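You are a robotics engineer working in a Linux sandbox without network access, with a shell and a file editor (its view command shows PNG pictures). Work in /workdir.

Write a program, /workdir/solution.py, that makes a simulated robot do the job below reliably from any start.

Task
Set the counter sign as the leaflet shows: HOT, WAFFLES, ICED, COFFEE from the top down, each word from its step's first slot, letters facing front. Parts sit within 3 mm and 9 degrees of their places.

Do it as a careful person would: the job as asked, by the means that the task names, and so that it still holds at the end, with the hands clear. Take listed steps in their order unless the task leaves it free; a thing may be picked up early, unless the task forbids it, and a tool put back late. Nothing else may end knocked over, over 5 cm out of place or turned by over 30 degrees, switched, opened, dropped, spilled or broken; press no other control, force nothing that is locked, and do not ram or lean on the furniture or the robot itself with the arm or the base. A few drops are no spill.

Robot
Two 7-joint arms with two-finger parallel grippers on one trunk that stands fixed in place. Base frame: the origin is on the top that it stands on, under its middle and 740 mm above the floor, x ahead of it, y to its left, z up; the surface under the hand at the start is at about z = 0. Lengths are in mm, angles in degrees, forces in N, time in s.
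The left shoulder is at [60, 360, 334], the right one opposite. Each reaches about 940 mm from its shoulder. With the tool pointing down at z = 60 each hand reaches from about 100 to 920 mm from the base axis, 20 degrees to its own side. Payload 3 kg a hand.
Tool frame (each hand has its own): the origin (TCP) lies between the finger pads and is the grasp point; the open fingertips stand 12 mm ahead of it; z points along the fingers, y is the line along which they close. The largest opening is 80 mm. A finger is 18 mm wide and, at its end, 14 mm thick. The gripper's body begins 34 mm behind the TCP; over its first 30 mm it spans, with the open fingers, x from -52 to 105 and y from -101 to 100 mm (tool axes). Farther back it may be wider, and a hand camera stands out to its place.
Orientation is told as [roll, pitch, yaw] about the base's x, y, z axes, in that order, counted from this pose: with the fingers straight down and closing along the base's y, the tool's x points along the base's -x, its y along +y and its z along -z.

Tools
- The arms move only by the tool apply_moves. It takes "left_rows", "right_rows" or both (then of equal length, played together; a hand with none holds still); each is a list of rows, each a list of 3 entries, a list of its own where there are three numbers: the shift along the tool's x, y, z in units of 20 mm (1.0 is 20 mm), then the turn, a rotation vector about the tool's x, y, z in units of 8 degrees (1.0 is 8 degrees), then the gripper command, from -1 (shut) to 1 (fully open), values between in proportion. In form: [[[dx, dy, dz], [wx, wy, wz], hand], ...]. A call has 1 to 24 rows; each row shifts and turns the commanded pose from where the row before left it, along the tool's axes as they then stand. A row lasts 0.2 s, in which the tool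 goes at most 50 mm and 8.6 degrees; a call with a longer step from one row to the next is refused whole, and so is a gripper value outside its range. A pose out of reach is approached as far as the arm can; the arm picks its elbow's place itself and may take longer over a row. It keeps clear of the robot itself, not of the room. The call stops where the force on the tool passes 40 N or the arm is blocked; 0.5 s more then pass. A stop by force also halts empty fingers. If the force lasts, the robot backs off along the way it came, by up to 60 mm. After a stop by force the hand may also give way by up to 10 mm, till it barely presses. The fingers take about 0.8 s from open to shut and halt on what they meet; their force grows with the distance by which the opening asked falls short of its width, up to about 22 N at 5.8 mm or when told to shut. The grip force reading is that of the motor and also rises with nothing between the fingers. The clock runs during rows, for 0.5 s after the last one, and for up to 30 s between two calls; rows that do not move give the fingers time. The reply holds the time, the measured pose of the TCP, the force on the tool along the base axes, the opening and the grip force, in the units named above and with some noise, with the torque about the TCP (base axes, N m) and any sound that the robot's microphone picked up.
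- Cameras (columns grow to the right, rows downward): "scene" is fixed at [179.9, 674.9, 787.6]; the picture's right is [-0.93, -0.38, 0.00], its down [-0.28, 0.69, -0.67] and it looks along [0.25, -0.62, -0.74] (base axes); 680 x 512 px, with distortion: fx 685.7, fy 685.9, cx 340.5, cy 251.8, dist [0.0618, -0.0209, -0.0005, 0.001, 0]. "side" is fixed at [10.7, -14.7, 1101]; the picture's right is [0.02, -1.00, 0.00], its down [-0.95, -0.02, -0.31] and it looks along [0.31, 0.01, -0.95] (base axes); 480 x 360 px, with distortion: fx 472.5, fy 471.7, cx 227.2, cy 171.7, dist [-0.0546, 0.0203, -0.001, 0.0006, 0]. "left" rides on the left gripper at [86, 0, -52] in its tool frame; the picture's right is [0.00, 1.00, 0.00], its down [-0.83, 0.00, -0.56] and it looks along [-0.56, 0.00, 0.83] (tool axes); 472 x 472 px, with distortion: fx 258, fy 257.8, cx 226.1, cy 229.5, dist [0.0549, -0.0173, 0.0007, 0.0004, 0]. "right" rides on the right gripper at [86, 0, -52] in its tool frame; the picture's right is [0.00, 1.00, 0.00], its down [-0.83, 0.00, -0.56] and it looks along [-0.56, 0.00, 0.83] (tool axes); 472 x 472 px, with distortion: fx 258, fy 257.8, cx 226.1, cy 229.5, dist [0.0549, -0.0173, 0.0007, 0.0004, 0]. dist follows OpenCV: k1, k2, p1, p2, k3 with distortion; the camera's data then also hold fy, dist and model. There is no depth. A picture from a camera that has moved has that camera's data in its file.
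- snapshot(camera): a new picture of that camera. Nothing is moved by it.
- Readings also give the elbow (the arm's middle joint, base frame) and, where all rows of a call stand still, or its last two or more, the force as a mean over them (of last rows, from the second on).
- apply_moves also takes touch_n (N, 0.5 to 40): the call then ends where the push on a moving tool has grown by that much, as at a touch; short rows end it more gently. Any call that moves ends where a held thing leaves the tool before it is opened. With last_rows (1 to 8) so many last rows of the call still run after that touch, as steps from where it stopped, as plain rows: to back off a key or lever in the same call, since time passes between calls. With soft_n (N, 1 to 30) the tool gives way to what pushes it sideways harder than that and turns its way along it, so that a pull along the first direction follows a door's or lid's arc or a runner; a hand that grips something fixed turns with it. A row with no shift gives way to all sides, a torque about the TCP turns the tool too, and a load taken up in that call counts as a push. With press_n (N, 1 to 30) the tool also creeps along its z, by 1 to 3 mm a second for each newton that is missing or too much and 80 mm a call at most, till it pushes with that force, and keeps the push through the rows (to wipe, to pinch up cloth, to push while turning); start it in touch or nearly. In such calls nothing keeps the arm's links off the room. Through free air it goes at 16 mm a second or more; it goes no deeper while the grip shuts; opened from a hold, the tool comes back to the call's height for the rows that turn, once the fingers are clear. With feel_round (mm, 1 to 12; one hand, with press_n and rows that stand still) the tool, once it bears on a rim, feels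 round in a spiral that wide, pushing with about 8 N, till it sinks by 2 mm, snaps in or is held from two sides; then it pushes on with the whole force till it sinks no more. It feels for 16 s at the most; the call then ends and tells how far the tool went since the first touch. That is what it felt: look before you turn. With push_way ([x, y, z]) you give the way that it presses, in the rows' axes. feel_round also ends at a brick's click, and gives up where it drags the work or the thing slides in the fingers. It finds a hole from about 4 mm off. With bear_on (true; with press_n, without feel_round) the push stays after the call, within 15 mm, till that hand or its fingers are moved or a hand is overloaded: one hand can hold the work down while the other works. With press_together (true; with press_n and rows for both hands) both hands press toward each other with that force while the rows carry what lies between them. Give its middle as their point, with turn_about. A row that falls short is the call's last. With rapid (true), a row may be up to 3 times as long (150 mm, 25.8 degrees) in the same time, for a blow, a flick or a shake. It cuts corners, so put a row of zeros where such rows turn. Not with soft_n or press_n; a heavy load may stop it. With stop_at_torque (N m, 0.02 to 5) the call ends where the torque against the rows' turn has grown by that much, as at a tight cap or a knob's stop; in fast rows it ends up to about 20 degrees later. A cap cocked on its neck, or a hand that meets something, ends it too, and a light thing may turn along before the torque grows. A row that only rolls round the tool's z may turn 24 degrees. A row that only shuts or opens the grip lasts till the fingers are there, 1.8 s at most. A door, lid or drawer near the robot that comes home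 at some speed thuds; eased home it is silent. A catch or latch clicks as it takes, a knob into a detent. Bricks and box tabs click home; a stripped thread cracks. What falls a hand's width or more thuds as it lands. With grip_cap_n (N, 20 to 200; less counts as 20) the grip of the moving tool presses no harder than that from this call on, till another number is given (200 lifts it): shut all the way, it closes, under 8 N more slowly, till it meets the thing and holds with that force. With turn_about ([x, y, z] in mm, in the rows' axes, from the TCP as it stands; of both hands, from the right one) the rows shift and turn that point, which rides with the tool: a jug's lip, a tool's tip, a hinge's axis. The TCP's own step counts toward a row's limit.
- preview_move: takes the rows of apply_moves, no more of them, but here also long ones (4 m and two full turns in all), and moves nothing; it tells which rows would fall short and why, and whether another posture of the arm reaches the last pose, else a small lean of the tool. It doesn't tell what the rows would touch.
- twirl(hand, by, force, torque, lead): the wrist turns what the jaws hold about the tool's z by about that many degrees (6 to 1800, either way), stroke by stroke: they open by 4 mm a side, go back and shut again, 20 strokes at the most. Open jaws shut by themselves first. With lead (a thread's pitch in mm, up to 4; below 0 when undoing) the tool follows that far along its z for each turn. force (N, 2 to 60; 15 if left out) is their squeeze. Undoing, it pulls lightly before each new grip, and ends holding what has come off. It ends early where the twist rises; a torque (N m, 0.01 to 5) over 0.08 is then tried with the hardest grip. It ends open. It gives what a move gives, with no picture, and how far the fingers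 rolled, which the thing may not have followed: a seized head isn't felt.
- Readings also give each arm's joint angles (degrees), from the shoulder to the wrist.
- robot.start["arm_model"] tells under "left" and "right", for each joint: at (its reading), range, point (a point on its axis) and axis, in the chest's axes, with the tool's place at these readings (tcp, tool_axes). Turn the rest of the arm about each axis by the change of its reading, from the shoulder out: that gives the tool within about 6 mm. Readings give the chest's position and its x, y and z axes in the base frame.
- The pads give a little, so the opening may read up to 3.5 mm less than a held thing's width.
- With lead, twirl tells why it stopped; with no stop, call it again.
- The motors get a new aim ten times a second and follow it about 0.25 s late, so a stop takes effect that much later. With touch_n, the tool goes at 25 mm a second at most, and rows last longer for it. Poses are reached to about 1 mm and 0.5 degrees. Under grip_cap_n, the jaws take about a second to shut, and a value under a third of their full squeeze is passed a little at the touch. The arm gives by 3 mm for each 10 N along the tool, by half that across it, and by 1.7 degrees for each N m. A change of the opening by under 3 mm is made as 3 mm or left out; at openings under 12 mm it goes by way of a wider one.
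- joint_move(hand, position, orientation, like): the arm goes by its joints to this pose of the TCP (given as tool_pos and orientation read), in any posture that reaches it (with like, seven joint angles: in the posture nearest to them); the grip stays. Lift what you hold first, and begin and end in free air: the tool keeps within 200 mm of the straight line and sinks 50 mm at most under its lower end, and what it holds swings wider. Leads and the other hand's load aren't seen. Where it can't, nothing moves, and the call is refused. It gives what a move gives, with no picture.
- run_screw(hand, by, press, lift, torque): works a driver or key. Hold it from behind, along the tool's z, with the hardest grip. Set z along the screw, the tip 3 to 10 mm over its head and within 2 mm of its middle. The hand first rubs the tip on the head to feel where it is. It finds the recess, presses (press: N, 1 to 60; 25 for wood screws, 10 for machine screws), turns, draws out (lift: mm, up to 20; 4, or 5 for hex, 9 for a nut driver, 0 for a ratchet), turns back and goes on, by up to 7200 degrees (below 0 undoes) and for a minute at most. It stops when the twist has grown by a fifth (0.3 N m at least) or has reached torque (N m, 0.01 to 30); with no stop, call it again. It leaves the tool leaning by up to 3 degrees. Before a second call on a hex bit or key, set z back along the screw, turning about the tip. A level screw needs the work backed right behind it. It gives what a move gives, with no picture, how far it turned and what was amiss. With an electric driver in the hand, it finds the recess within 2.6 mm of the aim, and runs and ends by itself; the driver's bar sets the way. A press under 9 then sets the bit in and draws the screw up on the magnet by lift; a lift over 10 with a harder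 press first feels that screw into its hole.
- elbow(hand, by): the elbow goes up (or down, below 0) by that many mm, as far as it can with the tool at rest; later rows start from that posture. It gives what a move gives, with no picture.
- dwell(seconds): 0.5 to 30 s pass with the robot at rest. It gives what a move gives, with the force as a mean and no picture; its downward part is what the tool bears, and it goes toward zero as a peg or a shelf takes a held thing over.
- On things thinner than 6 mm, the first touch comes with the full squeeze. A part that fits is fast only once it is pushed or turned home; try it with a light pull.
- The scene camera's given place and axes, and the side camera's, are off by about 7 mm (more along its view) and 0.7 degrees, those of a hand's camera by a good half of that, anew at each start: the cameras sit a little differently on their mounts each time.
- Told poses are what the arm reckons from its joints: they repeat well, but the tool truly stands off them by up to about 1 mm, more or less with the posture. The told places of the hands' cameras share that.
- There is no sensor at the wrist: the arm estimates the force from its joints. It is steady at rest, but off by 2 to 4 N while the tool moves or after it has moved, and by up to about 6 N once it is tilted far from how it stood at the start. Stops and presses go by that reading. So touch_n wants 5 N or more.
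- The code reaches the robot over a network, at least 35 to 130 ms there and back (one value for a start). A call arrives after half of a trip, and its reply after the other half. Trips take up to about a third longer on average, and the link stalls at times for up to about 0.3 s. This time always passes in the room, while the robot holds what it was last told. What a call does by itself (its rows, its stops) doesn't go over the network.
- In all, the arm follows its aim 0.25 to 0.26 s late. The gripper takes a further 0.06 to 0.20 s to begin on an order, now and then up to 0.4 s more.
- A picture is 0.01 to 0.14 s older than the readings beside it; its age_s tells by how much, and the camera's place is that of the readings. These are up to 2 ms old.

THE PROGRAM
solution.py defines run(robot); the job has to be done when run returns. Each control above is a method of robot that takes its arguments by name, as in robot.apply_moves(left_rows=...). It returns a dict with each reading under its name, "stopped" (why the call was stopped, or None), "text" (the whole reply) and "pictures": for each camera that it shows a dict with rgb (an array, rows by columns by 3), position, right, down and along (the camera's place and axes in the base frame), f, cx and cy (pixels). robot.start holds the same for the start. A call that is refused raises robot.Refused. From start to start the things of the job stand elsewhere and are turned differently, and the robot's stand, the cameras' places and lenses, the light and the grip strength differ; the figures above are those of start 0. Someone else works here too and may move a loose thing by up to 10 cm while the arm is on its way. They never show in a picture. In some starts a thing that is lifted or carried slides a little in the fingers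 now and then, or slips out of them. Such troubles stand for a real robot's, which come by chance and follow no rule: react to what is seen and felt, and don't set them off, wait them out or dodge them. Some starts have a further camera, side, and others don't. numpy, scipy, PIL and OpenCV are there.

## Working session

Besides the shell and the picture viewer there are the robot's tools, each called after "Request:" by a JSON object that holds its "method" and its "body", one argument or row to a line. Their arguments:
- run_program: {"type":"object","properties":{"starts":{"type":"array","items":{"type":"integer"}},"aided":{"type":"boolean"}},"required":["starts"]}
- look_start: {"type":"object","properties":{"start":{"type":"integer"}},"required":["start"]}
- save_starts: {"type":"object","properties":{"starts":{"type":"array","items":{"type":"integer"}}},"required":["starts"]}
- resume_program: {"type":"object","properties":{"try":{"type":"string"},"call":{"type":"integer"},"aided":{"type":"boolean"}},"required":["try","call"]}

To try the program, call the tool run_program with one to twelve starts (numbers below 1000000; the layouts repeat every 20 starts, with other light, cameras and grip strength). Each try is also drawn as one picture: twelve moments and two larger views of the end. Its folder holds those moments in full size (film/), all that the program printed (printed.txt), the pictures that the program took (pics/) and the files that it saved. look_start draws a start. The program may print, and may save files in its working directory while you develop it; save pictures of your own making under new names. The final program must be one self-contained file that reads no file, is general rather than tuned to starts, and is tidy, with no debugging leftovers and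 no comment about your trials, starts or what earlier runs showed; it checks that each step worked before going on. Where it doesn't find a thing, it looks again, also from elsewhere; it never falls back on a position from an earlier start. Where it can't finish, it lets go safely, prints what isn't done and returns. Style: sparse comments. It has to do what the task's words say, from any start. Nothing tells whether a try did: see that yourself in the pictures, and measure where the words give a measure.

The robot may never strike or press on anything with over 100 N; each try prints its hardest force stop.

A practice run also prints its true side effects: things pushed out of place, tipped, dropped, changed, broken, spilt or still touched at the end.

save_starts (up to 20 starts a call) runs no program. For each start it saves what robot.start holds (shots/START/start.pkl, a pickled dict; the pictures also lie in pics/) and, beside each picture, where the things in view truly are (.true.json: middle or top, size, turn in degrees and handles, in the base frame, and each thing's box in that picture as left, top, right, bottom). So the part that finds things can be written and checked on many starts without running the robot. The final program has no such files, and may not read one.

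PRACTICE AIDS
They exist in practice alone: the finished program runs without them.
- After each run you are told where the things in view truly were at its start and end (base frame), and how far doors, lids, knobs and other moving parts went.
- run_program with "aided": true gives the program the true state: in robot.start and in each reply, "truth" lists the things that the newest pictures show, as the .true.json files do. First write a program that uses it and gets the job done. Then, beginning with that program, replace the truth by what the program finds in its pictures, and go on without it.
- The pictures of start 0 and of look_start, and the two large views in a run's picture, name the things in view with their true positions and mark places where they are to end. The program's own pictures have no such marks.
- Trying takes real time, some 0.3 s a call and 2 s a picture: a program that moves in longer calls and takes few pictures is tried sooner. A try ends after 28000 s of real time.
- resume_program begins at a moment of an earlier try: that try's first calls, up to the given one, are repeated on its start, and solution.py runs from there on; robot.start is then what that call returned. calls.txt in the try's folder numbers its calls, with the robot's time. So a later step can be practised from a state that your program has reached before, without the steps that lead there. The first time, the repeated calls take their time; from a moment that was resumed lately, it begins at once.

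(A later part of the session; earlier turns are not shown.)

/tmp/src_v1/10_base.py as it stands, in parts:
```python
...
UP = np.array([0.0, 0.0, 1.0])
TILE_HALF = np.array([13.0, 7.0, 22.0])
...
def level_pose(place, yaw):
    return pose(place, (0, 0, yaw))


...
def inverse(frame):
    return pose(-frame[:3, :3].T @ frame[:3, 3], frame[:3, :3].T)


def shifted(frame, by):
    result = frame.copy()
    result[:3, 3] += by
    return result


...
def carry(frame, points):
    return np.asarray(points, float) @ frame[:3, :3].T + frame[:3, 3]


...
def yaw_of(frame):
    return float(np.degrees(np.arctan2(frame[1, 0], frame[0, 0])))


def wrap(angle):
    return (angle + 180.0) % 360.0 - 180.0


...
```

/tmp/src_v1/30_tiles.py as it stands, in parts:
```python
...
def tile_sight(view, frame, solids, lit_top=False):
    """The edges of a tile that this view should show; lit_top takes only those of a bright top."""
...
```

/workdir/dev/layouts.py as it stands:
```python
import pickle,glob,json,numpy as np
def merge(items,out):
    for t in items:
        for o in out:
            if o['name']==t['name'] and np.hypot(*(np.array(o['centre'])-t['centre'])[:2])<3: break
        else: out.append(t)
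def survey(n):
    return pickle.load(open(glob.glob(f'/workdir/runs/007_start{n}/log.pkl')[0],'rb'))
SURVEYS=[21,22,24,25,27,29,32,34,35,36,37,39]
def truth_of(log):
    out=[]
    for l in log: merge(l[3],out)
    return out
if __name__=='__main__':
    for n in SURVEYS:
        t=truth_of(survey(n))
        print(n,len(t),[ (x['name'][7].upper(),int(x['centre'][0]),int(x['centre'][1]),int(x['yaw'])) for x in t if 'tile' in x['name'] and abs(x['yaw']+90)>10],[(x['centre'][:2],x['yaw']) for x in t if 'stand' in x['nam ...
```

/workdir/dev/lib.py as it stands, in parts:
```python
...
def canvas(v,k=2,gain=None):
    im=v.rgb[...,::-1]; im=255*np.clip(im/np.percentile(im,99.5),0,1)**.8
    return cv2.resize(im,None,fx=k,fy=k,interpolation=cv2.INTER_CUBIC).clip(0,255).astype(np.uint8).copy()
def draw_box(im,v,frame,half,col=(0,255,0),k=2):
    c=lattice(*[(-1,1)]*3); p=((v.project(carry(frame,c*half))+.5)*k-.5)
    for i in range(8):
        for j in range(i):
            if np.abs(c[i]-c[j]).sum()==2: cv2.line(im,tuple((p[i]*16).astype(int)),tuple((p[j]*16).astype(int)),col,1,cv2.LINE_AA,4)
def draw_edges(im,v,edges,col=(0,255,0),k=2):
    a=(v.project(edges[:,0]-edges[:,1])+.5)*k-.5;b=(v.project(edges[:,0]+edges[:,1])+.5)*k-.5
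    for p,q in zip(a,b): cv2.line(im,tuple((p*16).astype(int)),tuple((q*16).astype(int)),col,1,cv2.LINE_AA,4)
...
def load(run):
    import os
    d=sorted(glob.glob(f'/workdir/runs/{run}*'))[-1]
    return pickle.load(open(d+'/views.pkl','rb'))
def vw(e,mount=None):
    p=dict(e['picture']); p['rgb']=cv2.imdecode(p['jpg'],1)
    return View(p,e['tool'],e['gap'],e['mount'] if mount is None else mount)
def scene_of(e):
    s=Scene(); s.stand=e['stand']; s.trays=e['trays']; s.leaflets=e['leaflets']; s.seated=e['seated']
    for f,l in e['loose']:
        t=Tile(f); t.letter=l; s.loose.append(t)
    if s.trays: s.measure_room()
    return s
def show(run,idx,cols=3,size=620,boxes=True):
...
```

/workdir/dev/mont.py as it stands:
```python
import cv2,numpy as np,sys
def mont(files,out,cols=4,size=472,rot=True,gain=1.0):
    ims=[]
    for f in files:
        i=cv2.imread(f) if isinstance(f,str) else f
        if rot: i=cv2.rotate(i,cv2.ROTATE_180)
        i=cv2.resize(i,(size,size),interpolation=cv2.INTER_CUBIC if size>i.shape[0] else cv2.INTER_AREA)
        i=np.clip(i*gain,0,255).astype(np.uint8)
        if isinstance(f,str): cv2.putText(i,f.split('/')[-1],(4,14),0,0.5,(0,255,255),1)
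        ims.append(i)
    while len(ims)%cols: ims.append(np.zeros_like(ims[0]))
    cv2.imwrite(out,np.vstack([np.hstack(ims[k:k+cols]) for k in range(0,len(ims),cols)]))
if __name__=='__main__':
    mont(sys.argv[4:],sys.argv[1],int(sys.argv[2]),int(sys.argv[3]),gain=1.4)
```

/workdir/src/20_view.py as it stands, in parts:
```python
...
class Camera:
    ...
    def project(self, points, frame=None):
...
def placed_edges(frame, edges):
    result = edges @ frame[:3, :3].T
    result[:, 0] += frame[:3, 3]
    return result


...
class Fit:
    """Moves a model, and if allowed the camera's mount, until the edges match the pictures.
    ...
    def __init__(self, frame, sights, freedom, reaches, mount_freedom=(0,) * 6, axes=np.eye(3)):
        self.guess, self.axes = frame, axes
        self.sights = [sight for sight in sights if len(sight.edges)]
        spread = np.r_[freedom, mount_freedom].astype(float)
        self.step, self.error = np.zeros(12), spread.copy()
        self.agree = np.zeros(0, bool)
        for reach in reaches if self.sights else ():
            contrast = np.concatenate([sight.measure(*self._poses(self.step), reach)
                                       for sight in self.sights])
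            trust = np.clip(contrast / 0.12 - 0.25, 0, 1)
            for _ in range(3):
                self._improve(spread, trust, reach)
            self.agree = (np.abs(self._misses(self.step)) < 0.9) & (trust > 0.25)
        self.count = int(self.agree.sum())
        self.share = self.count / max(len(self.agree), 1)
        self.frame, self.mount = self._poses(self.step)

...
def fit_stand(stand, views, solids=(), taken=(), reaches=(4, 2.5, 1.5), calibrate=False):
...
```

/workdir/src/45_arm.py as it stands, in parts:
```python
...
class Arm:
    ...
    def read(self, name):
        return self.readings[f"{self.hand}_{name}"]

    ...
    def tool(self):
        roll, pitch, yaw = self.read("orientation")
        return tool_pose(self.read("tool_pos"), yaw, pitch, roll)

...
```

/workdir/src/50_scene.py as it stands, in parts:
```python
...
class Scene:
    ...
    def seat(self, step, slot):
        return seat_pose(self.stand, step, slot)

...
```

```bash
cd /workdir; for s in 41 42 44 46 47 49; do echo == $s; ./lg 018_start$s "TROUBLE|STOP|LOST|ELBOW|no look|FEEL|SEARCH|refind|SOUND" 135 | uniq -f1 | head -14; done; grep -c "ROWS instead" runs/018*/out.txt
```

```text
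== 41
  89.5 TROUBLE the stand is not where it was
  93.1   refind [416.77  47.45   0.06] -89.5 101 0.91
 104.7   STOP rows stopped in row 4 (right hand): the force on the tool changed by as much as was asked; the commanded 
 289.7   ELBOW rows [138.17  94.16 506.48] [181.9, 108.1, 502.0]
 291.0   ELBOW rows [140.03  87.7  495.16] [184.1, 101.8, 490.0]
 292.1   ELBOW rows [140.    87.71 495.2 ] [184.1, 101.8, 490.0]
 505.2   STOP rows stopped in row 4 (left hand): the force on the tool changed by as much as was asked; the commanded p
 700.0 TROUBLE the right arm was stopped: it did not arrive
 773.3   ELBOW rows [141.39 -69.38 459.26] [199.1, -87.1, 447.0]
 774.6   ELBOW rows [142.86 -65.01 447.55] [201.1, -82.9, 436.1]
 775.8   ELBOW rows [142.85 -65.06 447.67] [200.1, -82.9, 436.0]
 778.3   ELBOW rows [ 132.6  -102.26  521.25] [187.1, -116.0, 511.0]
 794.8 TROUBLE the right arm was stopped: it did not arrive
 824.7   STOP rows stopped in row 4 (left hand): the force on the tool changed by as much as was asked; the commanded p
== 42
 297.7   STOP rows stopped in row 3 (right hand): the force on the tool changed by as much as was asked; the commanded 
 297.7   down [ -0.3   -0.06 -13.78] [-1.7, -0.2, 1.1] STOPPED
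 304.8   STOP rows stopped in row 3 (right hand): it sank and bears again, or is held from two sides; the commanded pos
 304.8   FEEL [ 3.32 -1.4  -3.98] [-0.2, -0.4, 3.3] stopped in row 3 (right hand): it sank and bears again, or is held from two sides; 
 304.8 TROUBLE the tile does not go in
 317.0   STOP rows stopped in row 3 (right hand): the force on the tool changed by as much as was asked; the commanded 
 567.1   STOP rows stopped in row 4 (right hand): the force on the tool changed by as much as was asked; the commanded 
 567.1   down [ -1.3   -0.32 -14.6 ] [0.5, 1.2, 4.2] STOPPED
 572.2   STOP rows stopped in row 3 (right hand): it sank and bears again, or is held from two sides; the commanded pos
 572.2   FEEL [ 1.14 -1.12 -4.7 ] [-1.7, 1.0, 3.1] stopped in row 3 (right hand): it sank and bears again, or is held from two sides; t
 572.2 TROUBLE the tile does not go in
 586.4   STOP rows stopped in row 4 (right hand): the force on the tool changed by as much as was asked; the commanded 
 739.5   STOP rows stopped in row 5 (left hand): the force on the tool changed by as much as was asked; the commanded p
 739.5   down [ 0.07  0.59 -8.78] [-0.4, 2.9, 3.4] STOPPED
== 44
 111.4   STOP rows stopped in row 3 (right hand): it sank and bears again, or is held from two sides; the commanded pos
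 111.4   FEEL [ 1.88 -0.38 -2.96] [-1.3, 0.9, 0.2] stopped in row 3 (right hand): it sank and bears again, or is held from two sides; t
 111.4 TROUBLE the tile does not go in
 122.8   STOP rows stopped in row 4 (right hand): the force on the tool changed by as much as was asked; the commanded 
 452.8 TROUBLE the right arm was stopped: it did not arrive
 648.5   STOP rows stopped in row 4 (right hand): the force on the tool changed by as much as was asked; the commanded 
 648.5   down [ -0.15   0.7  -12.13] [-1.1, 1.7, 2.1] STOPPED
 654.3   STOP rows stopped in row 3 (right hand): it sank and bears again, or is held from two sides; the commanded pos
 654.3   FEEL [ 3.91  0.3  -2.33] [-0.6, 0.7, 0.1] stopped in row 3 (right hand): it sank and bears again, or is held from two sides; t
 780.6   STOP rows stopped in row 4 (right hand): the force on the tool changed by as much as was asked; the commanded 
 780.6   down [  0.16   0.56 -12.89] [-2.5, 1.0, 0.3] STOPPED
 784.5   STOP rows stopped in row 3 (right hand): it sank and bears again, or is held from two sides; the commanded pos
 784.5   FEEL [ 1.87 -0.37 -2.69] [-2.4, 1.0, -1.0] stopped in row 3 (right hand): it sank and bears again, or is held from two sides; 
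 784.5 TROUBLE the tile does not go in
== 46
 312.9   ELBOW rows [139.16  73.32 469.29] [189.1, 87.0, 457.9]
 314.3   ELBOW rows [139.38  72.73 467.9 ] [189.0, 86.1, 457.0]
 318.4   ELBOW rows [143.35  58.4  428.11] [193.0, 73.1, 416.0]
 319.8   ELBOW rows [143.8   55.16 416.58] [192.1, 69.9, 405.0]
 321.1   ELBOW rows [143.76  55.17 416.68] [192.1, 69.9, 405.0]
 323.3   ELBOW rows [137.25  79.03 481.78] [185.2, 91.0, 471.1]
 521.0   STOP rows stopped in row 5 (left hand): the force on the tool changed by as much as was asked; the commanded p
 521.0   down [-0.14 -0.02 -7.85] [0.6, -0.1, 0.0] STOPPED
 528.8   STOP rows stopped in row 3 (left hand): it sank and bears again, or is held from two sides; the commanded pose
 528.8   FEEL [-1.38 -2.05 -0.35] [0.7, 1.4, 0.6] stopped in row 3 (left hand): it sank and bears again, or is held from two sides; the
 558.2   STOP rows stopped in row 4 (right hand): the force on the tool changed by as much as was asked; the commanded 
 593.6   ELBOW rows [ 126.17 -120.67  546.09] [182.1, -136.1, 537.9]
 594.9   ELBOW rows [ 126.6  -119.72  544.87] [183.1, -136.0, 537.0]
 599.1   ELBOW rows [133.67 -93.03 507.04] [194.9, -111.1, 496.9]
== 47
  52.4   no look the left arm has no way to [ 203. -195.  162.]
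  52.4   no look the left arm has no way to [ 232. -208.  162.]
  52.4   no look the left arm has no way to [ 230. -198.  162.]
  52.4   no look the left arm has no way to [ 201. -187.  162.]
  52.4   no look the left arm has no way to [ 234. -204.  162.]
  52.4   no look the left arm has no way to [ 162. -176.  162.]
  52.4   no look the left arm has no way to [ 138. -207.  212.]
  80.9   no look the left arm was stopped: it did not arrive
  80.9   no look the left arm has no way to [ 280. -287.  162.]
  80.9   no look the left arm has no way to [ 243. -327.  162.]
  80.9   no look the left arm has no way to [ 232. -380.  162.]
  97.2   no look the left arm was stopped: it did not arrive
  97.2   no look the left arm has no way to [ 280. -287.  162.]
  97.2   no look the left arm has no way to [ 243. -327.  162.]
== 49
 260.5   STOP rows stopped in row 4 (right hand): the force on the tool changed by as much as was asked; the commanded 
 260.5   down [ -0.15   0.44 -12.4 ] [0.5, 0.8, 1.6] STOPPED
 265.9   STOP rows stopped in row 3 (right hand): it sank and bears again, or is held from two sides; the commanded pos
 265.9   FEEL [ 2.63  1.1  -2.5 ] [0.5, -0.4, 2.7] stopped in row 3 (right hand): it sank and bears again, or is held from two sides; t
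 265.9 TROUBLE the tile does not go in
 279.7   STOP rows stopped in row 4 (right hand): the force on the tool changed by as much as was asked; the commanded 
 351.5   ELBOW rows [136.62  63.8  447.89] [207.1, 80.7, 419.1]
 352.9   ELBOW rows [137.01  63.23 446.13] [207.0, 80.0, 417.1]
 357.2   ELBOW rows [139.24  51.81 407.07] [209.2, 73.1, 377.0]
 358.6   ELBOW rows [140.12  49.31 394.47] [207.0, 70.1, 365.0]
 359.9   ELBOW rows [140.12  49.34 394.64] [207.0, 70.1, 365.0]
 362.1   ELBOW rows [134.94  68.32 460.  ] [203.1, 83.0, 432.9]
 639.1   STOP rows stopped in row 4 (right hand): the force on the tool changed by as much as was asked; the commanded 
 781.9   STOP rows stopped in row 5 (left hand): the force on the tool changed by as much as was asked; the commanded p
runs/018_start41/out.txt:6
runs/018_start42/out.txt:2
runs/018_start43/out.txt:3
runs/018_start44/out.txt:2
runs/018_start46/out.txt:2
runs/018_start47/out.txt:7
runs/018_start48/out.txt:1
runs/018_start49/out.txt:2
```

```bash
cd /workdir && grep -m1 -B24 -A4 "TROUBLE the tile does not" runs/018_start42/out.txt | cut -c1-125; echo; grep -m1 -B22 "TROUBLE the tile does not" runs/018_start49/out.txt | grep -v mv | cut -c1-125;  echo; grep -m1 -B5 "TROUBLE the right" runs/018_start41/out.txt | cut -c1-125; ./lg 018_start47 "TROUBLE" 125 | uniq -f1 | head
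```

```text
 282.2     mv rows r [ 441. -289.   51.] [ 0.45 -0.2   0.62] gap 27.6
 283.2     mv rows r [ 441. -289.   51.] [ 0.24 -0.15 -0.04] gap 13.6
 283.2   gap 13.6 [-0.19 -0.36  0.12]
 283.2   [view 44]
 283.2   in hand [ 0.01  0.39  0.   -0.13 -1.08  0.56] 9 1.00 foot [0.38 0.35]
 285.4     mv rows r [ 441. -289.  191.] [-0.62 -0.21  0.56] gap 13.6
 287.8     mv joint r [ 378. -175.  192.] [-0.53 -0.04  0.16] gap 13.6
 290.3     mv joint r [285. -94. 191.] [ 0.23  0.21 -0.02] gap 12.6
 290.3   [view 45]
 290.3   in hand [ 2.35  0.32  0.43  1.08 -5.47 -0.37] 9 0.82 foot [3.78 0.7 ]
 290.3   stand [ 0.15 -0.16  0.05  0.02] 68 1.00 [0.07 0.07 0.08]
 295.3     mv rows r [286. -94.  85.] [-0.34 -0.2   0.08] gap 12.6
 295.3   [view 46]
 295.3   in hand [ 2.21 -0.17 -0.15 -0.03 -3.68 -0.09] 11 1.00 foot [ 3.59 -0.18]
 295.3   stand [-0.    0.01  0.09  0.  ] 79 0.99 [0.06 0.06 0.07]
 296.5     mv rows r [286. -90.  76.] [-0.02  0.2   0.88] gap 12.6
 296.5   at [-0.2   0.04 -0.88]
 297.7   STOP rows stopped in row 3 (right hand): the force on the tool changed by as much as was asked; the commanded 
 297.7     mv rows r [286. -90.  64.] [ 0.08  0.3  13.28] gap 12.6
 297.7   down [ -0.3   -0.06 -13.78] [-1.7, -0.2, 1.1] STOPPED
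 298.5     mv rows r [286. -90.  75.] [0.18 0.3  2.18] gap 12.6
 304.8   STOP rows stopped in row 3 (right hand): it sank and bears again, or is held from two sides; the commanded pos
 304.8     mv rows r [286. -90.  75.] [ 1.13 -3.48 -8.06] gap 12.6
 304.8   FEEL [ 3.32 -1.4  -3.98] [-0.2, -0.4, 3.3] stopped in row 3 (right hand): it sank and bears again, or is held from t
 304.8 TROUBLE the tile does not go in
 305.6     mv rows r [287. -94.  67.] [0. 0. 0.] gap 12.6
 308.0     mv rows r [287. -94. 191.] [-0.4  -0.1  -0.49] gap 12.6
 309.9     mv joint r [ 428. -288.  191.] [-0.01 -0.09 -0.12] gap 12.6
 315.8     mv rows r [ 428. -288.   57.] [-0.01 -0.49 -0.72] gap 12.6

 246.2   gap 13.8 [ 0.01 -0.48  0.5 ]
 246.2   [view 39]
 246.2   in hand [ 0.14 -0.11 -0.06 -0.91 -0.18  0.79] 9 1.00 foot [ 0.26 -0.42]
 252.7   [view 40]
 252.7   in hand [ 3.04 -0.09  0.23 -5.45 -2.35  1.74] 8 0.73 foot [ 3.6  -1.99]
 252.7   stand [ 0.26 -0.03  0.2  -0.02] 79 1.00 [0.06 0.06 0.08]
 257.7   [view 41]
 257.7   in hand [ 3.16  1.19  1.63  1.42 -0.87  0.19] 7 0.64 foot [2.05 1.64]
 257.7   stand [-0.04 -0.11  0.32  0.01] 103 0.98 [0.04 0.04 0.05]
 259.0   at [-0.06  0.64 -0.  ]
 260.5   STOP rows stopped in row 4 (right hand): the force on the tool changed by as much as was asked; the commanded 
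 260.5   down [ -0.15   0.44 -12.4 ] [0.5, 0.8, 1.6] STOPPED
 265.9   STOP rows stopped in row 3 (right hand): it sank and bears again, or is held from two sides; the commanded pos
 265.9   FEEL [ 2.63  1.1  -2.5 ] [0.5, -0.4, 2.7] stopped in row 3 (right hand): it sank and bears again, or is held from tw
 265.9 TROUBLE the tile does not go in

 695.3     mv joint l [500. 330. 540.] [ 0.  -0.4  0.4] gap 23.8
 696.7     mv joint r [ 578. -159.  490.] [ 0.15  1.03 -0.78] gap 17.6
 698.1     mv joint r [575.  47. 406.] [ 0.24  0.77 -0.26] gap 17.6
 698.1   ROWS instead
 700.0     mv rows r [476. 245. 292.] [ 42.42 -59.57  39.  ] gap 17.6
 700.0 TROUBLE the right arm was stopped: it did not arrive
 443.8 TROUBLE the tile does not go in
 854.5 TROUBLE the left arm has no way to [ 259. -310.  121.]
```

```bash
cd /workdir/dev && cat > t_slide.py <<'EOF'
from lib import *
import sys
def held_truth(e):
    best=None
    for t in e['truth'] or []:
        if 'tile' in t['name']:
            d=np.linalg.norm(np.array(t['centre'])-(e['tool']@inverse(e['hold']))[:3,3])
            if d<30 and (best is None or d<best[0]): best=(d,t)
    return best and best[1]
if __name__=='__main__':
  ims=[]
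  for run in sys.argv[1:]:
    L=load(run); last=None
    for i,e in enumerate(L):
        if e['hold'] is None: last=None; continue
        t=held_truth(e); f=e['tool']@inverse(e['hold'])
        if e['gap']<13.2 and e['gap']>5 or (t and np.linalg.norm(carry(inverse(f),t['centre']))>1.8):
            print(run,i,e['hand'][0],e['gap'],t and (carry(inverse(f),t['centre']).round(1),round(wrap(t['yaw']-yaw_of(f)),1),t.get('tilt')))
            if last is None:
                v=vw(e); im=canvas(v,4); draw_box(im,v,f,TILE_HALF,(255,255,0),4)
                c=(v.project(f[:3,3])*4).astype(int); im=im[c[1]-230:c[1]+230,c[0]-230:c[0]+230]
                ims.append(cv2.rotate(im,cv2.ROTATE_180))
            last=i
  mont(ims[:12],'/workdir/view/a.png',4,380,rot=False)
EOF
python3 t_slide.py 018_start4{1,2,3,4,6,7,8,9}
```

```text
018_start42 45 r 12.6 (array([ 0.1, -0.7, -4. ]), -0.0, 1)
018_start42 46 r 12.6 (array([ 0.5, -0.3, -4.1]), 0.1, 1)
018_start42 85 r 12.6 (array([ 0.3, -0.8, -4.1]), 0.1, 0)
018_start42 86 r 12.6 (array([ 0.7, -0.2, -4. ]), -0.4, 0)
018_start44 20 r 13.0 (array([ 0.2,  0.6, -2.7]), 0.5, 3)
018_start44 21 r 13.0 (array([ 0.7,  0.9, -3. ]), 0.4, 3)
018_start44 46 r 13.5 (array([ 0.6,  1.6, -0.7]), 0.3, 2)
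018_start44 103 r 12.7 (array([ 0.2,  0.6, -2.3]), -0.4, 1)
018_start44 104 r 12.7 (array([ 0.5,  0.5, -2.3]), 0.2, 1)
018_start44 121 r 12.7 (array([ 0.7, -0.4, -2.9]), -0.3, 1)
018_start44 122 r 12.7 (array([ 0.7,  0.2, -2.9]), -0.2, 1)
018_start44 131 r 13.0 None
018_start44 132 r 13.0 None
018_start46 58 r 13.7 (array([1. , 1.5, 0.1]), 0.1, 0)
018_start46 74 r 13.7 (array([ 0.2,  1.8, -0.1]), -0.2, 0)
018_start47 57 l 13.8 (array([ 0.3,  0.9, -2. ]), 0.2, 2)
018_start47 77 l 13.8 (array([ 0.1,  0.7, -1.8]), 0.1, 2)
018_start47 91 r 14.0 (array([1.7, 0.3, 0.9]), -0.7, 0)
018_start49 40 r 13.7 (array([ 1. ,  0. , -2.6]), -0.2, 3)
018_start49 41 r 13.7 (array([ 1.1,  0.5, -2.3]), -0.3, 3)
```

View /workdir/view/a.png

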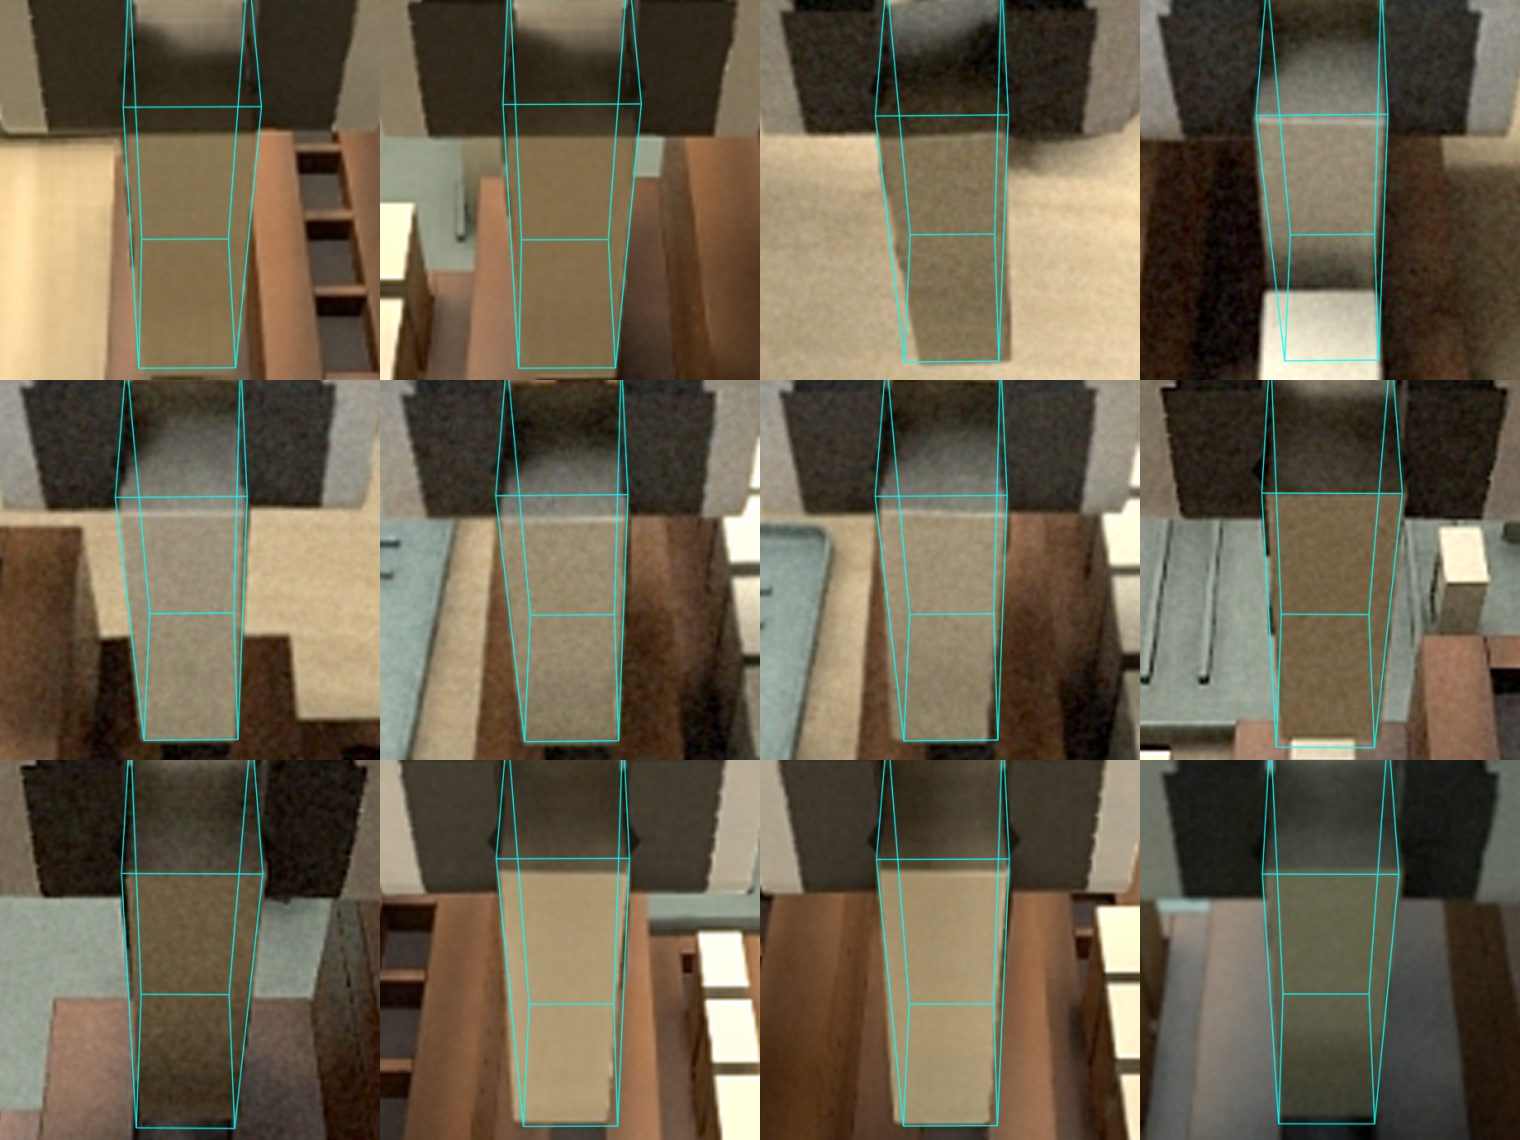

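```bash
cd /workdir && grep -B16 -E "^ 528.8   FEEL" runs/018_start46/out.txt | grep -v "mv\|STOP " | cut -c1-110; echo; grep -B14 -A5 -E "^ 739.5   down" runs/018_start42/out.txt | grep -v "mv\|STOP " | cut -c1-110; grep -h "FEEL" runs/018*/out.txt | cut -c1-50; python3 - <<'EOF'
import re,glob,numpy as np
for f in sorted(glob.glob('/workdir/runs/018*/out.txt')):
    t=open(f).read()
    feet=np.array([[float(x) for x in m.split()] for m in re.findall(r'foot \[([^\]]*)\]',t)])
    dn=re.findall(r'down \[([^\]]*)\] \[([^\]]*)\]',t)
    F=np.array([[float(x) for x in b.split(',')] for a,b in dn])
    st=np.array([[float(x) for x in m.split()] for m in re.findall(r'stand \[([^\]]*)\]',t)])
    print(f[-15:-8],'foot med',np.median(feet,0),'mad',np.median(np.abs(feet-np.median(feet,0)),0).round(2),'F',np.abs(F).mean(0).round(1),'stand step first',st[0::2,:2].std(0).round(2),st[0::2,:2].mean(0).round(2),'second',st[1::2,:2].std(0).round(2))
EOF
```

```text
 515.7   [view 78]
 515.7   in hand [-1.24  0.2  -0.11  0.23  0.73 -0.16] 11 1.00 foot [-1.59  0.28]
 515.7   stand [ 2.13 -0.16  0.24 -0.11] 18 1.00 [0.12 0.18 0.25]
 518.0   [view 79]
 518.0   in hand [-0.24  0.15 -0.81  0.31  0.71  0.15] 7 1.00 foot [-1.23  0.27]
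 518.0   stand [-0.02 -0.23  0.21  0.17] 26 1.00 [0.12 0.14 0.17]
 519.3   at [ 0.15  0.39 -0.15]
 521.0   down [-0.14 -0.02 -7.85] [0.6, -0.1, 0.0] STOPPED
 528.8   FEEL [-1.38 -2.05 -0.35] [0.7, 1.4, 0.6] stopped in row 3 (left hand): it sank and bears again, or is

 733.5   [view 113]
 733.5   in hand [-2.34  0.14  1.35 -0.13  1.45 -0.57] 13 0.87 foot [-1.64  0.1 ]
 733.5   stand [ 0.35 -0.54  0.33  0.27] 28 1.00 [0.08 0.06 0.12]
 736.5   [view 114]
 736.5   in hand [-0.35  0.48  0.32  0.72  0.63 -0.02] 9 0.90 foot [-0.28  0.73]
 736.5   stand [ 0.25  0.21  0.33 -0.03] 52 0.98 [0.06 0.05 0.07]
 737.7   at [ 0.06  0.39 -0.38]
 739.5   down [ 0.07  0.59 -8.78] [-0.4, 2.9, 3.4] STOPPED
 743.2   FEEL [ 0.56 -0.96 -0.38] [0.4, 1.9, 2.1] stopped in row 3 (left hand): it sank and bears again, or is
 304.8   FEEL [ 3.32 -1.4  -3.98] [-0.2, -0.4, 3.3
 572.2   FEEL [ 1.14 -1.12 -4.7 ] [-1.7, 1.0, 3.1]
 743.2   FEEL [ 0.56 -0.96 -0.38] [0.4, 1.9, 2.1] 
 802.2   FEEL [ 0.45  0.01 -0.17] [-0.1, 1.3, 1.4]
 111.4   FEEL [ 1.88 -0.38 -2.96] [-1.3, 0.9, 0.2]
 654.3   FEEL [ 3.91  0.3  -2.33] [-0.6, 0.7, 0.1]
 784.5   FEEL [ 1.87 -0.37 -2.69] [-2.4, 1.0, -1.0
 528.8   FEEL [-1.38 -2.05 -0.35] [0.7, 1.4, 0.6] 
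 837.9   FEEL [ 0.67 -1.99 -0.08] [0.4, -0.3, 0.0]
 443.8   FEEL [ 2.7  -0.   -3.57] [4.3, -2.8, 1.9]
 265.9   FEEL [ 2.63  1.1  -2.5 ] [0.5, -0.4, 2.7]
 800.8   FEEL [ 0.89 -2.57  0.35] [1.5, -0.2, 7.5]
start41 foot med [0.105 0.53 ] mad [0.24 0.21] F [0.6 1.2 1.1] stand step first [0.23 0.83] [0.07 0.15] second [0.45 0.26]
start42 foot med [-0.27  0.34] mad [0.26 0.29] F [0.9 1.2 1.9] stand step first [0.43 0.66] [0.07 0.02] second [0.16 0.16]
start43 foot med [-0.12  0.33] mad [0.27 0.24] F [0.8 0.8 1.3] stand step first [0.23 0.23] [ 0.07 -0.02] second [0.1  0.12]
start44 foot med [-0.28  0.48] mad [0.35 0.22] F [1.5 1.4 1. ] stand step first [0.45 0.28] [-0.07  0.14] second [0.15 0.08]
start46 foot med [-0.005  0.4  ] mad [0.3  0.28] F [0.9 0.8 1.9] stand step first [0.94 0.39] [ 0.14 -0.01] second [0.16 0.15]
start47 foot med [-0.07   0.005] mad [0.32 0.34] F [0.9 1.5 1.2] stand step first [0.3  0.29] [ 0.12 -0.03] second [0.12 0.1 ]
start48 foot med [-0.09  0.25] mad [0.14 0.25] F [0.6 0.6 1.1] stand step first [0.38 0.43] [ 0.07 -0.01] second [0.14 0.09]
start49 foot med [0.3  0.38] mad [0.41 0.24] F [0.9 0.9 2.3] stand step first [0.3 0.6] [0.06 0.02] second [0.11 0.28]
```

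```bash
cd /workdir && grep -B18 -E "^ (837.9|800.8)   FEEL" runs/018_start4[69]/out.txt -h | grep "view\|stand\|hand \[" | cut -c1-100; cd dev; cat > t_standfit.py <<'EOF'
from lib import *
import sys
ims=[]
for spec in sys.argv[1:]:
    run,i=spec.split(':'); L=load(run); e=L[int(i)]; v=vw(e); s=scene_of(e)
    things=[(s.seat(*k),TILE_HALF+1) for k in s.seated]+[(v.tool@inverse(e['hold']),TILE_HALF+1)]
    fit=fit_stand(s.stand,[v],things,s.seated)
    print(spec,[ (t['centre'],t['yaw']) for t in e['truth'] if 'stand' in t['name']],s.stand[:2,3],yaw_of(s.stand),fit.step[:6],fit.count,v.tool[:3,3])
    im=canvas(v,3); draw_edges(im,v,placed_edges(fit.frame,fit.sights[0].edges),(0,255,0),3)
    ims.append(cv2.rotate(im[100:1000,250:1150],cv2.ROTATE_180))
mont(ims,'/workdir/view/a.png',2,800,rot=False)
EOF
python3 t_standfit.py 018_start46:78 018_start46:79
```

```text
 827.0   [view 125]
 827.0   in hand [-0.13  0.46  0.06  0.65  0.86  0.15] 11 1.00 foot [-0.37  0.68]
 827.0   stand [ 0.62  1.02  0.26 -0.39] 12 1.00 [0.55 0.78 0.82]
 829.4   [view 126]
 829.4   in hand [ 0.27  0.36 -0.04  0.06  0.47  0.44] 7 1.00 foot [0.07 0.38]
 829.4   stand [ 0.02 -0.37  0.05 -0.09] 12 1.00 [0.55 0.93 0.84]
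 769.2   in hand [ 0.06  0.34  0.27  0.23  1.09 -0.  ] 10 1.00 foot [-0.09  0.42]
 775.6   [view 117]
 775.6   in hand [-0.38  0.33  0.56  0.27  0.95  0.11] 12 1.00 foot [-0.23  0.42]
 775.6   stand [-0.31 -0.05 -0.28  0.02] 27 1.00 [0.09 0.08 0.15]
 778.8   [view 118]
 778.8   in hand [-0.2   0.17  0.45 -0.27  0.9  -0.4 ] 10 1.00 foot [-0.13  0.07]
 778.8   stand [-0.01  0.02 -0.29 -0.02] 51 1.00 [0.06 0.05 0.08]
018_start46:78 [([330.0, -43.0, 64.0], -89.0)] [328.47 -42.79] -88.58537226870071 [ 2.13 -0.16  0.24  0.    0.   -0.11] 18 [350.3  20.4 191.1]
018_start46:79 [([330.0, -43.0, 64.0], -89.0)] [330.6  -42.95] -88.69284275765472 [-0.74  0.34  0.41  0.    0.   -0.17] 15 [352.4  19.9 153.4]
```

View /workdir/view/a.png

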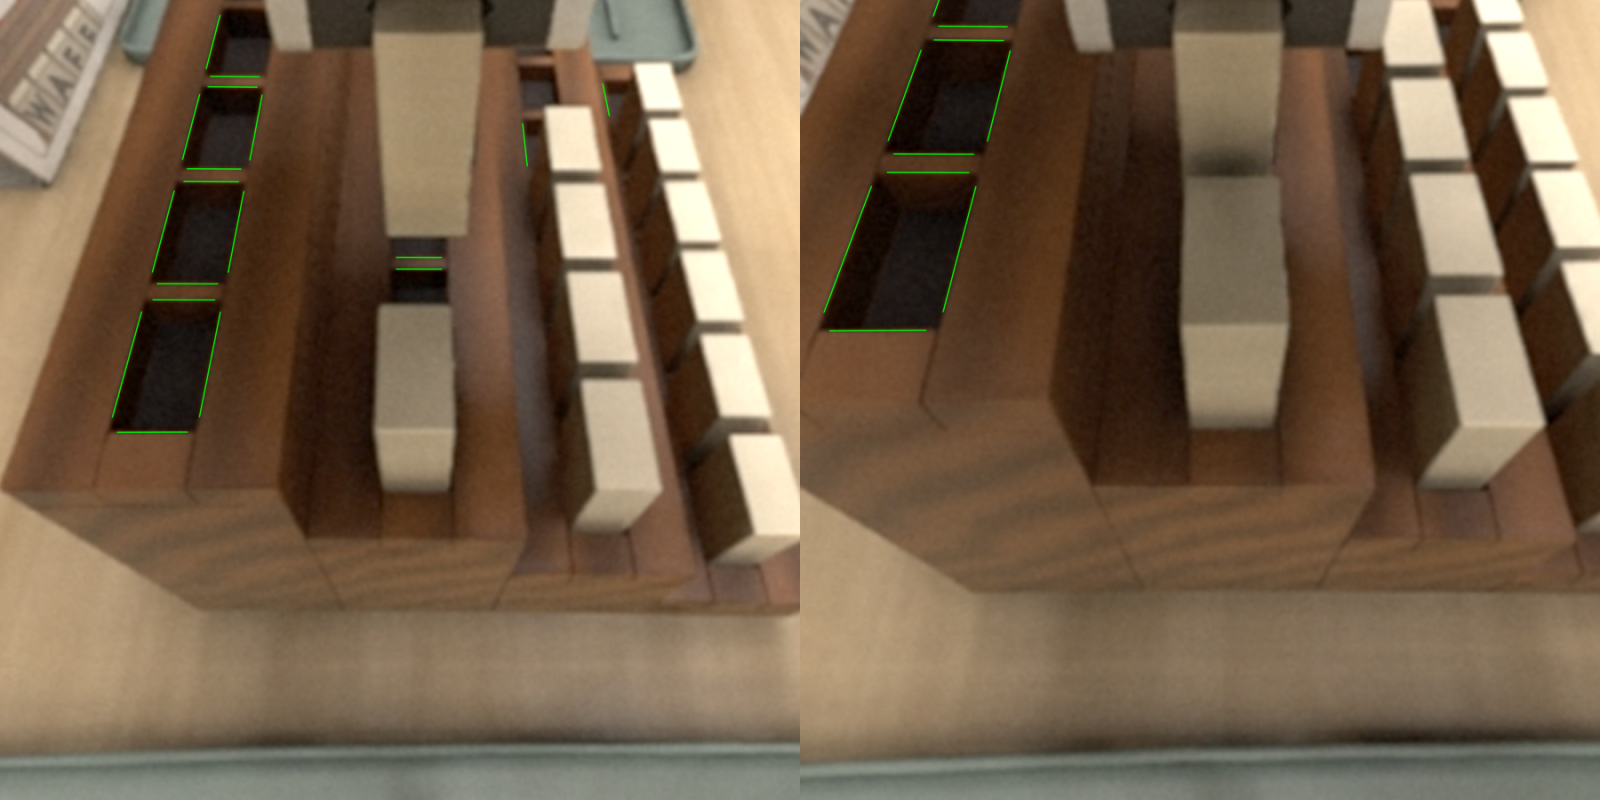

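```bash
cd /workdir/dev && cat > t_aim.py <<'EOF'
from t_slide import *
rows=[]
for run in sys.argv[1:]:
    L=load(run)
    for i,e in enumerate(L[:-1]):
        if e['hold'] is None or L[i-1]['hold'] is None or L[i-2]['hold'] is None or L[i+1]['hold'] is not None: continue
        t=held_truth(e); st=[x for x in e['truth'] if 'stand' in x['name']]
        if not t or not st: continue
        S=level_pose((*st[0]['centre'][:2],0),st[0]['yaw'])
        f=e['tool']@inverse(e['hold']); E=L[i+1]['stand']
        S=level_pose(S[:3,3],yaw_of(E))
        true=carry(inverse(S),t['centre']); est=carry(inverse(E),f[:3,3])
        step=int(round(est[1]/46+1.5))
        rows.append((int(run[-2:]),i,e['hand']=='left',step,round(est[0]/31+3),*(true-est),*(E[:2,3]-S[:2,3])))
R=np.array(rows)
for run in np.unique(R[:,0]):
    for h in (1,0):
        r=R[(R[:,0]==run)&(R[:,2]==h)]
        print(int(run),'LR'[1-h],len(r),'tile true-est mean',r[:,5:8].mean(0),'sd',r[:,5:7].std(0),'stand est-true',r[:,8:].mean(0),r[:,8:].std(0))
for s in range(4):
  for h in (1,0):
    r=R[(R[:,3]==s)&(R[:,2]==h)]; print('step',s,'LR'[1-h],len(r),r[:,5:7].mean(0),r[:,5:7].std(0))
EOF
python3 t_aim.py 018_start4{1,2,3,4,6,7,8,9}
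```

```text
41 L 8 tile true-est mean [-0.36 -0.01 -0.06] sd [0.46 0.29] stand est-true [-0.3   0.57] [0.25 0.31]
41 R 8 tile true-est mean [-0.36  0.12 -0.04] sd [0.27 0.18] stand est-true [0.04 0.4 ] [0.14 0.1 ]
42 L 7 tile true-est mean [-0.15 -0.09 -0.07] sd [0.5  0.46] stand est-true [-0.06 -0.57] [0.42 0.23]
42 R 10 tile true-est mean [ 0.26 -0.06 -0.61] sd [0.41 0.38] stand est-true [0.24 0.09] [0.34 0.16]
43 L 8 tile true-est mean [-0.24 -0.11  0.08] sd [0.43 0.53] stand est-true [-0.14  0.25] [0.39 0.24]
43 R 7 tile true-est mean [-0.01 -0.28  0.02] sd [0.31 0.39] stand est-true [-0.27  0.6 ] [0.27 0.19]
44 L 6 tile true-est mean [ 0.37  0.05 -0.26] sd [0.37 0.23] stand est-true [ 0.11 -0.49] [0.36 0.29]
44 R 11 tile true-est mean [ 0.35  0.05 -0.9 ] sd [0.52 0.42] stand est-true [-0.23 -0.85] [0.47 0.22]
46 L 6 tile true-est mean [-0.33  0.34  0.23] sd [0.72 0.44] stand est-true [-0.05 -0.05] [0.5  0.28]
46 R 9 tile true-est mean [-0.13  0.03  0.08] sd [0.34 0.31] stand est-true [-1.21  0.17] [0.29 0.34]
47 L 7 tile true-est mean [ 0.1   0.21 -0.26] sd [0.24 0.52] stand est-true [-0.24  0.69] [0.26 0.19]
47 R 7 tile true-est mean [-0.19  0.01  0.09] sd [0.55 0.19] stand est-true [-0.36  1.  ] [0.21 0.2 ]
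48 L 8 tile true-est mean [ 0.04  0.22 -0.07] sd [0.72 0.67] stand est-true [ 0.12 -0.03] [0.45 0.54]
48 R 7 tile true-est mean [ 0.1  -0.48  0.14] sd [0.38 0.49] stand est-true [-0.04 -0.36] [0.36 0.31]
49 L 8 tile true-est mean [0.18 0.42 0.21] sd [0.72 0.48] stand est-true [0.5  0.44] [0.42 0.67]
49 R 8 tile true-est mean [ 0.05  0.08 -0.27] sd [0.52 0.51] stand est-true [0.42 0.45] [0.17 0.25]
step 0 L 9 [-0.1  -0.13] [0.66 0.4 ]
step 0 R 30 [-0.01 -0.05] [0.44 0.49]
step 1 L 21 [ 0.1  -0.05] [0.52 0.46]
step 1 R 9 [ 0.   -0.18] [0.38 0.3 ]
step 2 L 22 [-0.03  0.2 ] [0.59 0.38]
step 2 R 26 [ 0.09 -0.02] [0.56 0.3 ]
step 3 L 6 [-0.58  0.86] [0.5  0.51]
step 3 R 2 [ 0.02 -0.03] [0.56 0.77]
```

```bash
cd /workdir && python3 - <<'EOF'
p='src/20_view.py'; s=open(p).read()
s=s.replace('''        self.agree = np.zeros(0, bool)
''','''        self.agree, self.support = np.zeros(0, bool), 0.0
''')
s=s.replace('''(trust > 0.25)
''','''(trust > 0.25)
            self.support = float(np.minimum(contrast, 0.6) @ self.agree)
''')
open(p,'w').write(s)
EOF
cd dev && cat > t_hold.py <<'EOF'
from t_slide import *
def hold_fit(v,f,things):
    fits=[]
    for slide in (0,1.5,3,4.5,6):
        g=shifted(f,-UP*slide)
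        fit=Fit(g,[tile_sight(v,g,things)],(0.6,1,1.5,2,3,2),(3,1.5),axes=f[:3,:3])
        fits.append((fit.support-0.03*slide,fit))
    return max(fits,key=lambda x:x[0])[1]
if __name__=='__main__':
  rows=[]
  for run in sys.argv[1:]:
    L=load(run)
    for i,e in enumerate(L):
        if e['hold'] is None or e['gap']>16: continue
        t=held_truth(e); f=e['tool']@inverse(e['hold']); v=vw(e)
        if not t: continue
        fit=hold_fit(v,f,scene_of(e).things())
        est=carry(inverse(f),fit.frame[:3,3]); true=carry(inverse(f),t['centre'])
        tilt=np.degrees(np.arccos(fit.frame[2,2]))
        rows.append((*(est-true),tilt-t['tilt'],fit.share,fit.count))
        if abs(est[2]-true[2])>1.3 or true[2]<-1.7 or fit.share<0.7: print(run,i,e['gap'],'true',true,t['tilt'],'est',est,'%.1f'%tilt,fit.count,'%.2f'%fit.share)
  R=np.array(rows); print(len(R),R.mean(0),R.std(0))
EOF
python3 t_hold.py 018_start4{1,2,3,4,6,7,8,9}
```

```text
018_start41 17 13.6 true [ 0.05 -0.3  -0.16] 0 est [0.87 0.28 1.29] 0.4 11 1.00
018_start42 19 13.6 true [ 0.01 -1.21 -0.11] 0 est [0. 0. 0.] 0.3 0 0.00
018_start42 45 12.6 true [ 0.14 -0.71 -3.98] 1 est [ 0.27  0.51 -3.46] 1.8 10 0.91
018_start42 46 12.6 true [ 0.51 -0.27 -4.09] 1 est [ 0.39  0.04 -3.33] 1.0 11 1.00
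018_start42 56 13.6 true [-0.64 -0.38 -0.44] 1 est [-1.71  0.54  1.79] 1.3 15 1.00
018_start42 85 12.6 true [ 0.28 -0.82 -4.1 ] 0 est [ 0.57  0.07 -3.84] 0.8 11 1.00
018_start42 86 12.6 true [ 0.72 -0.19 -4.  ] 0 est [ 0.32 -0.03 -3.96] 0.8 11 1.00
018_start43 28 14.0 true [-0.37 -0.22 -0.14] 0 est [-0.76  0.05  0.63] 0.7 10 0.62
018_start44 20 13.0 true [ 0.16  0.64 -2.66] 3 est [ 0.33  0.97 -2.33] 3.5 11 1.00
018_start44 21 13.0 true [ 0.68  0.9  -2.96] 3 est [-0.08  0.8  -3.  ] 3.1 11 1.00
018_start44 103 12.7 true [ 0.18  0.63 -2.33] 1 est [ 0.23  0.45 -2.6 ] 1.5 11 1.00
018_start44 104 12.7 true [ 0.47  0.49 -2.33] 1 est [-0.1   0.41 -2.45] 1.5 7 1.00
018_start44 121 12.7 true [ 0.73 -0.36 -2.89] 1 est [ 0.23  0.43 -3.29] 0.7 11 1.00
018_start44 122 12.7 true [ 0.67  0.16 -2.89] 1 est [-0.04  0.43 -1.07] 3.1 7 1.00
018_start47 57 13.8 true [ 0.35  0.93 -1.95] 2 est [ 0.4   0.91 -1.84] 2.2 11 1.00
018_start47 77 13.8 true [ 0.13  0.67 -1.82] 2 est [-0.21  0.96 -1.44] 1.6 11 1.00
018_start48 75 13.8 true [ 0.03  0.07 -0.4 ] 1 est [-1.12  0.01  1.74] 0.9 11 1.00
018_start48 80 13.8 true [-0.18 -0.44 -0.12] 0 est [1.03 0.16 1.6 ] 1.1 11 1.00
018_start49 40 13.7 true [ 1.01  0.02 -2.6 ] 3 est [ 0.28 -0.26 -3.79] 3.2 7 0.64
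018_start49 41 13.7 true [ 1.12  0.5  -2.3 ] 3 est [ 0.76  0.71 -2.01] 1.0 9 0.82
018_start49 133 13.8 true [ 0.7   0.13 -0.03] 0 est [-0.52  0.3   1.63] 0.1 12 1.00
018_start49 134 13.8 true [ 0.9  -0.06 -0.03] 0 est [-0.26  0.3   1.5 ] 0.8 10 1.00
381 [-0.18  0.21  0.21   nan  0.98 10.07] [0.57 0.52 0.46  nan 0.07 1.96]/workdir/dev/t_hold.py:19: RuntimeWarning: invalid value encountered in arccos
  tilt=np.degrees(np.arccos(fit.frame[2,2]))
```

```bash
cd /workdir/dev && sed -i 's/for slide in (0,1.5,3,4.5,6)/for slide in (0,1,2,3,4,5.5,7)/; s/(0.6,1,1.5,2,3,2),(3,1.5)/(0.4,1,0.4,2,3,2),(2.5,1.5)/; s/-0.03\*slide/-0.04*slide-0.1*(slide>0)/; s/np.arccos(fit.frame\[2,2\])/np.arccos(min(1,fit.frame[2,2]))/' t_hold.py && python3 t_hold.py 018_start4{1,2,3,4,6,7,8,9}; python3 -c "
from lib import *
show('018_start42',[18,19],2,600)"
```

```text
018_start42 19 13.6 true [ 0.01 -1.21 -0.11] 0 est [0. 0. 0.] 0.3 0 0.00
018_start42 45 12.6 true [ 0.14 -0.71 -3.98] 1 est [ 0.31  0.51 -3.42] 1.7 10 0.91
018_start42 46 12.6 true [ 0.51 -0.27 -4.09] 1 est [ 0.38  0.04 -3.33] 1.0 11 1.00
018_start42 85 12.6 true [ 0.28 -0.82 -4.1 ] 0 est [ 0.64  0.07 -3.76] 0.8 11 1.00
018_start42 86 12.6 true [ 0.72 -0.19 -4.  ] 0 est [ 0.27 -0.02 -4.  ] 0.8 11 1.00
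018_start44 20 13.0 true [ 0.16  0.64 -2.66] 3 est [ 0.37  0.99 -2.28] 3.5 11 1.00
018_start44 21 13.0 true [ 0.68  0.9  -2.96] 3 est [-0.08  0.8  -3.01] 3.1 11 1.00
018_start44 103 12.7 true [ 0.18  0.63 -2.33] 1 est [ 0.09  0.43 -2.47] 1.4 11 1.00
018_start44 104 12.7 true [ 0.47  0.49 -2.33] 1 est [-0.22  0.4  -2.36] 1.5 7 1.00
018_start44 121 12.7 true [ 0.73 -0.36 -2.89] 1 est [ 0.14  0.41 -3.2 ] 0.7 11 1.00
018_start44 122 12.7 true [ 0.67  0.16 -2.89] 1 est [ 0.35  0.45 -1.33] 3.2 7 1.00
018_start47 34 14.0 true [0.15 0.61 0.19] 0 est [0.49 0.08 0.17] 1.1 7 0.64
018_start47 57 13.8 true [ 0.35  0.93 -1.95] 2 est [ 0.17  0.89 -1.66] 2.2 11 1.00
018_start47 77 13.8 true [ 0.13  0.67 -1.82] 2 est [-0.06  0.96 -1.56] 1.6 11 1.00
018_start49 35 13.8 true [ 0.91  0.19 -0.65] 0 est [ 0.41  0.51 -2.35] 4.7 9 0.82
018_start49 40 13.7 true [ 1.01  0.02 -2.6 ] 3 est [ 0.52 -0.17 -3.48] 2.7 8 0.73
018_start49 41 13.7 true [ 1.12  0.5  -2.3 ] 3 est [ 0.62  0.69 -2.13] 0.9 9 0.82
381 [-0.17  0.22  0.12  0.45  0.98 10.04] [0.52 0.53 0.36 0.59 0.07 1.98]
```

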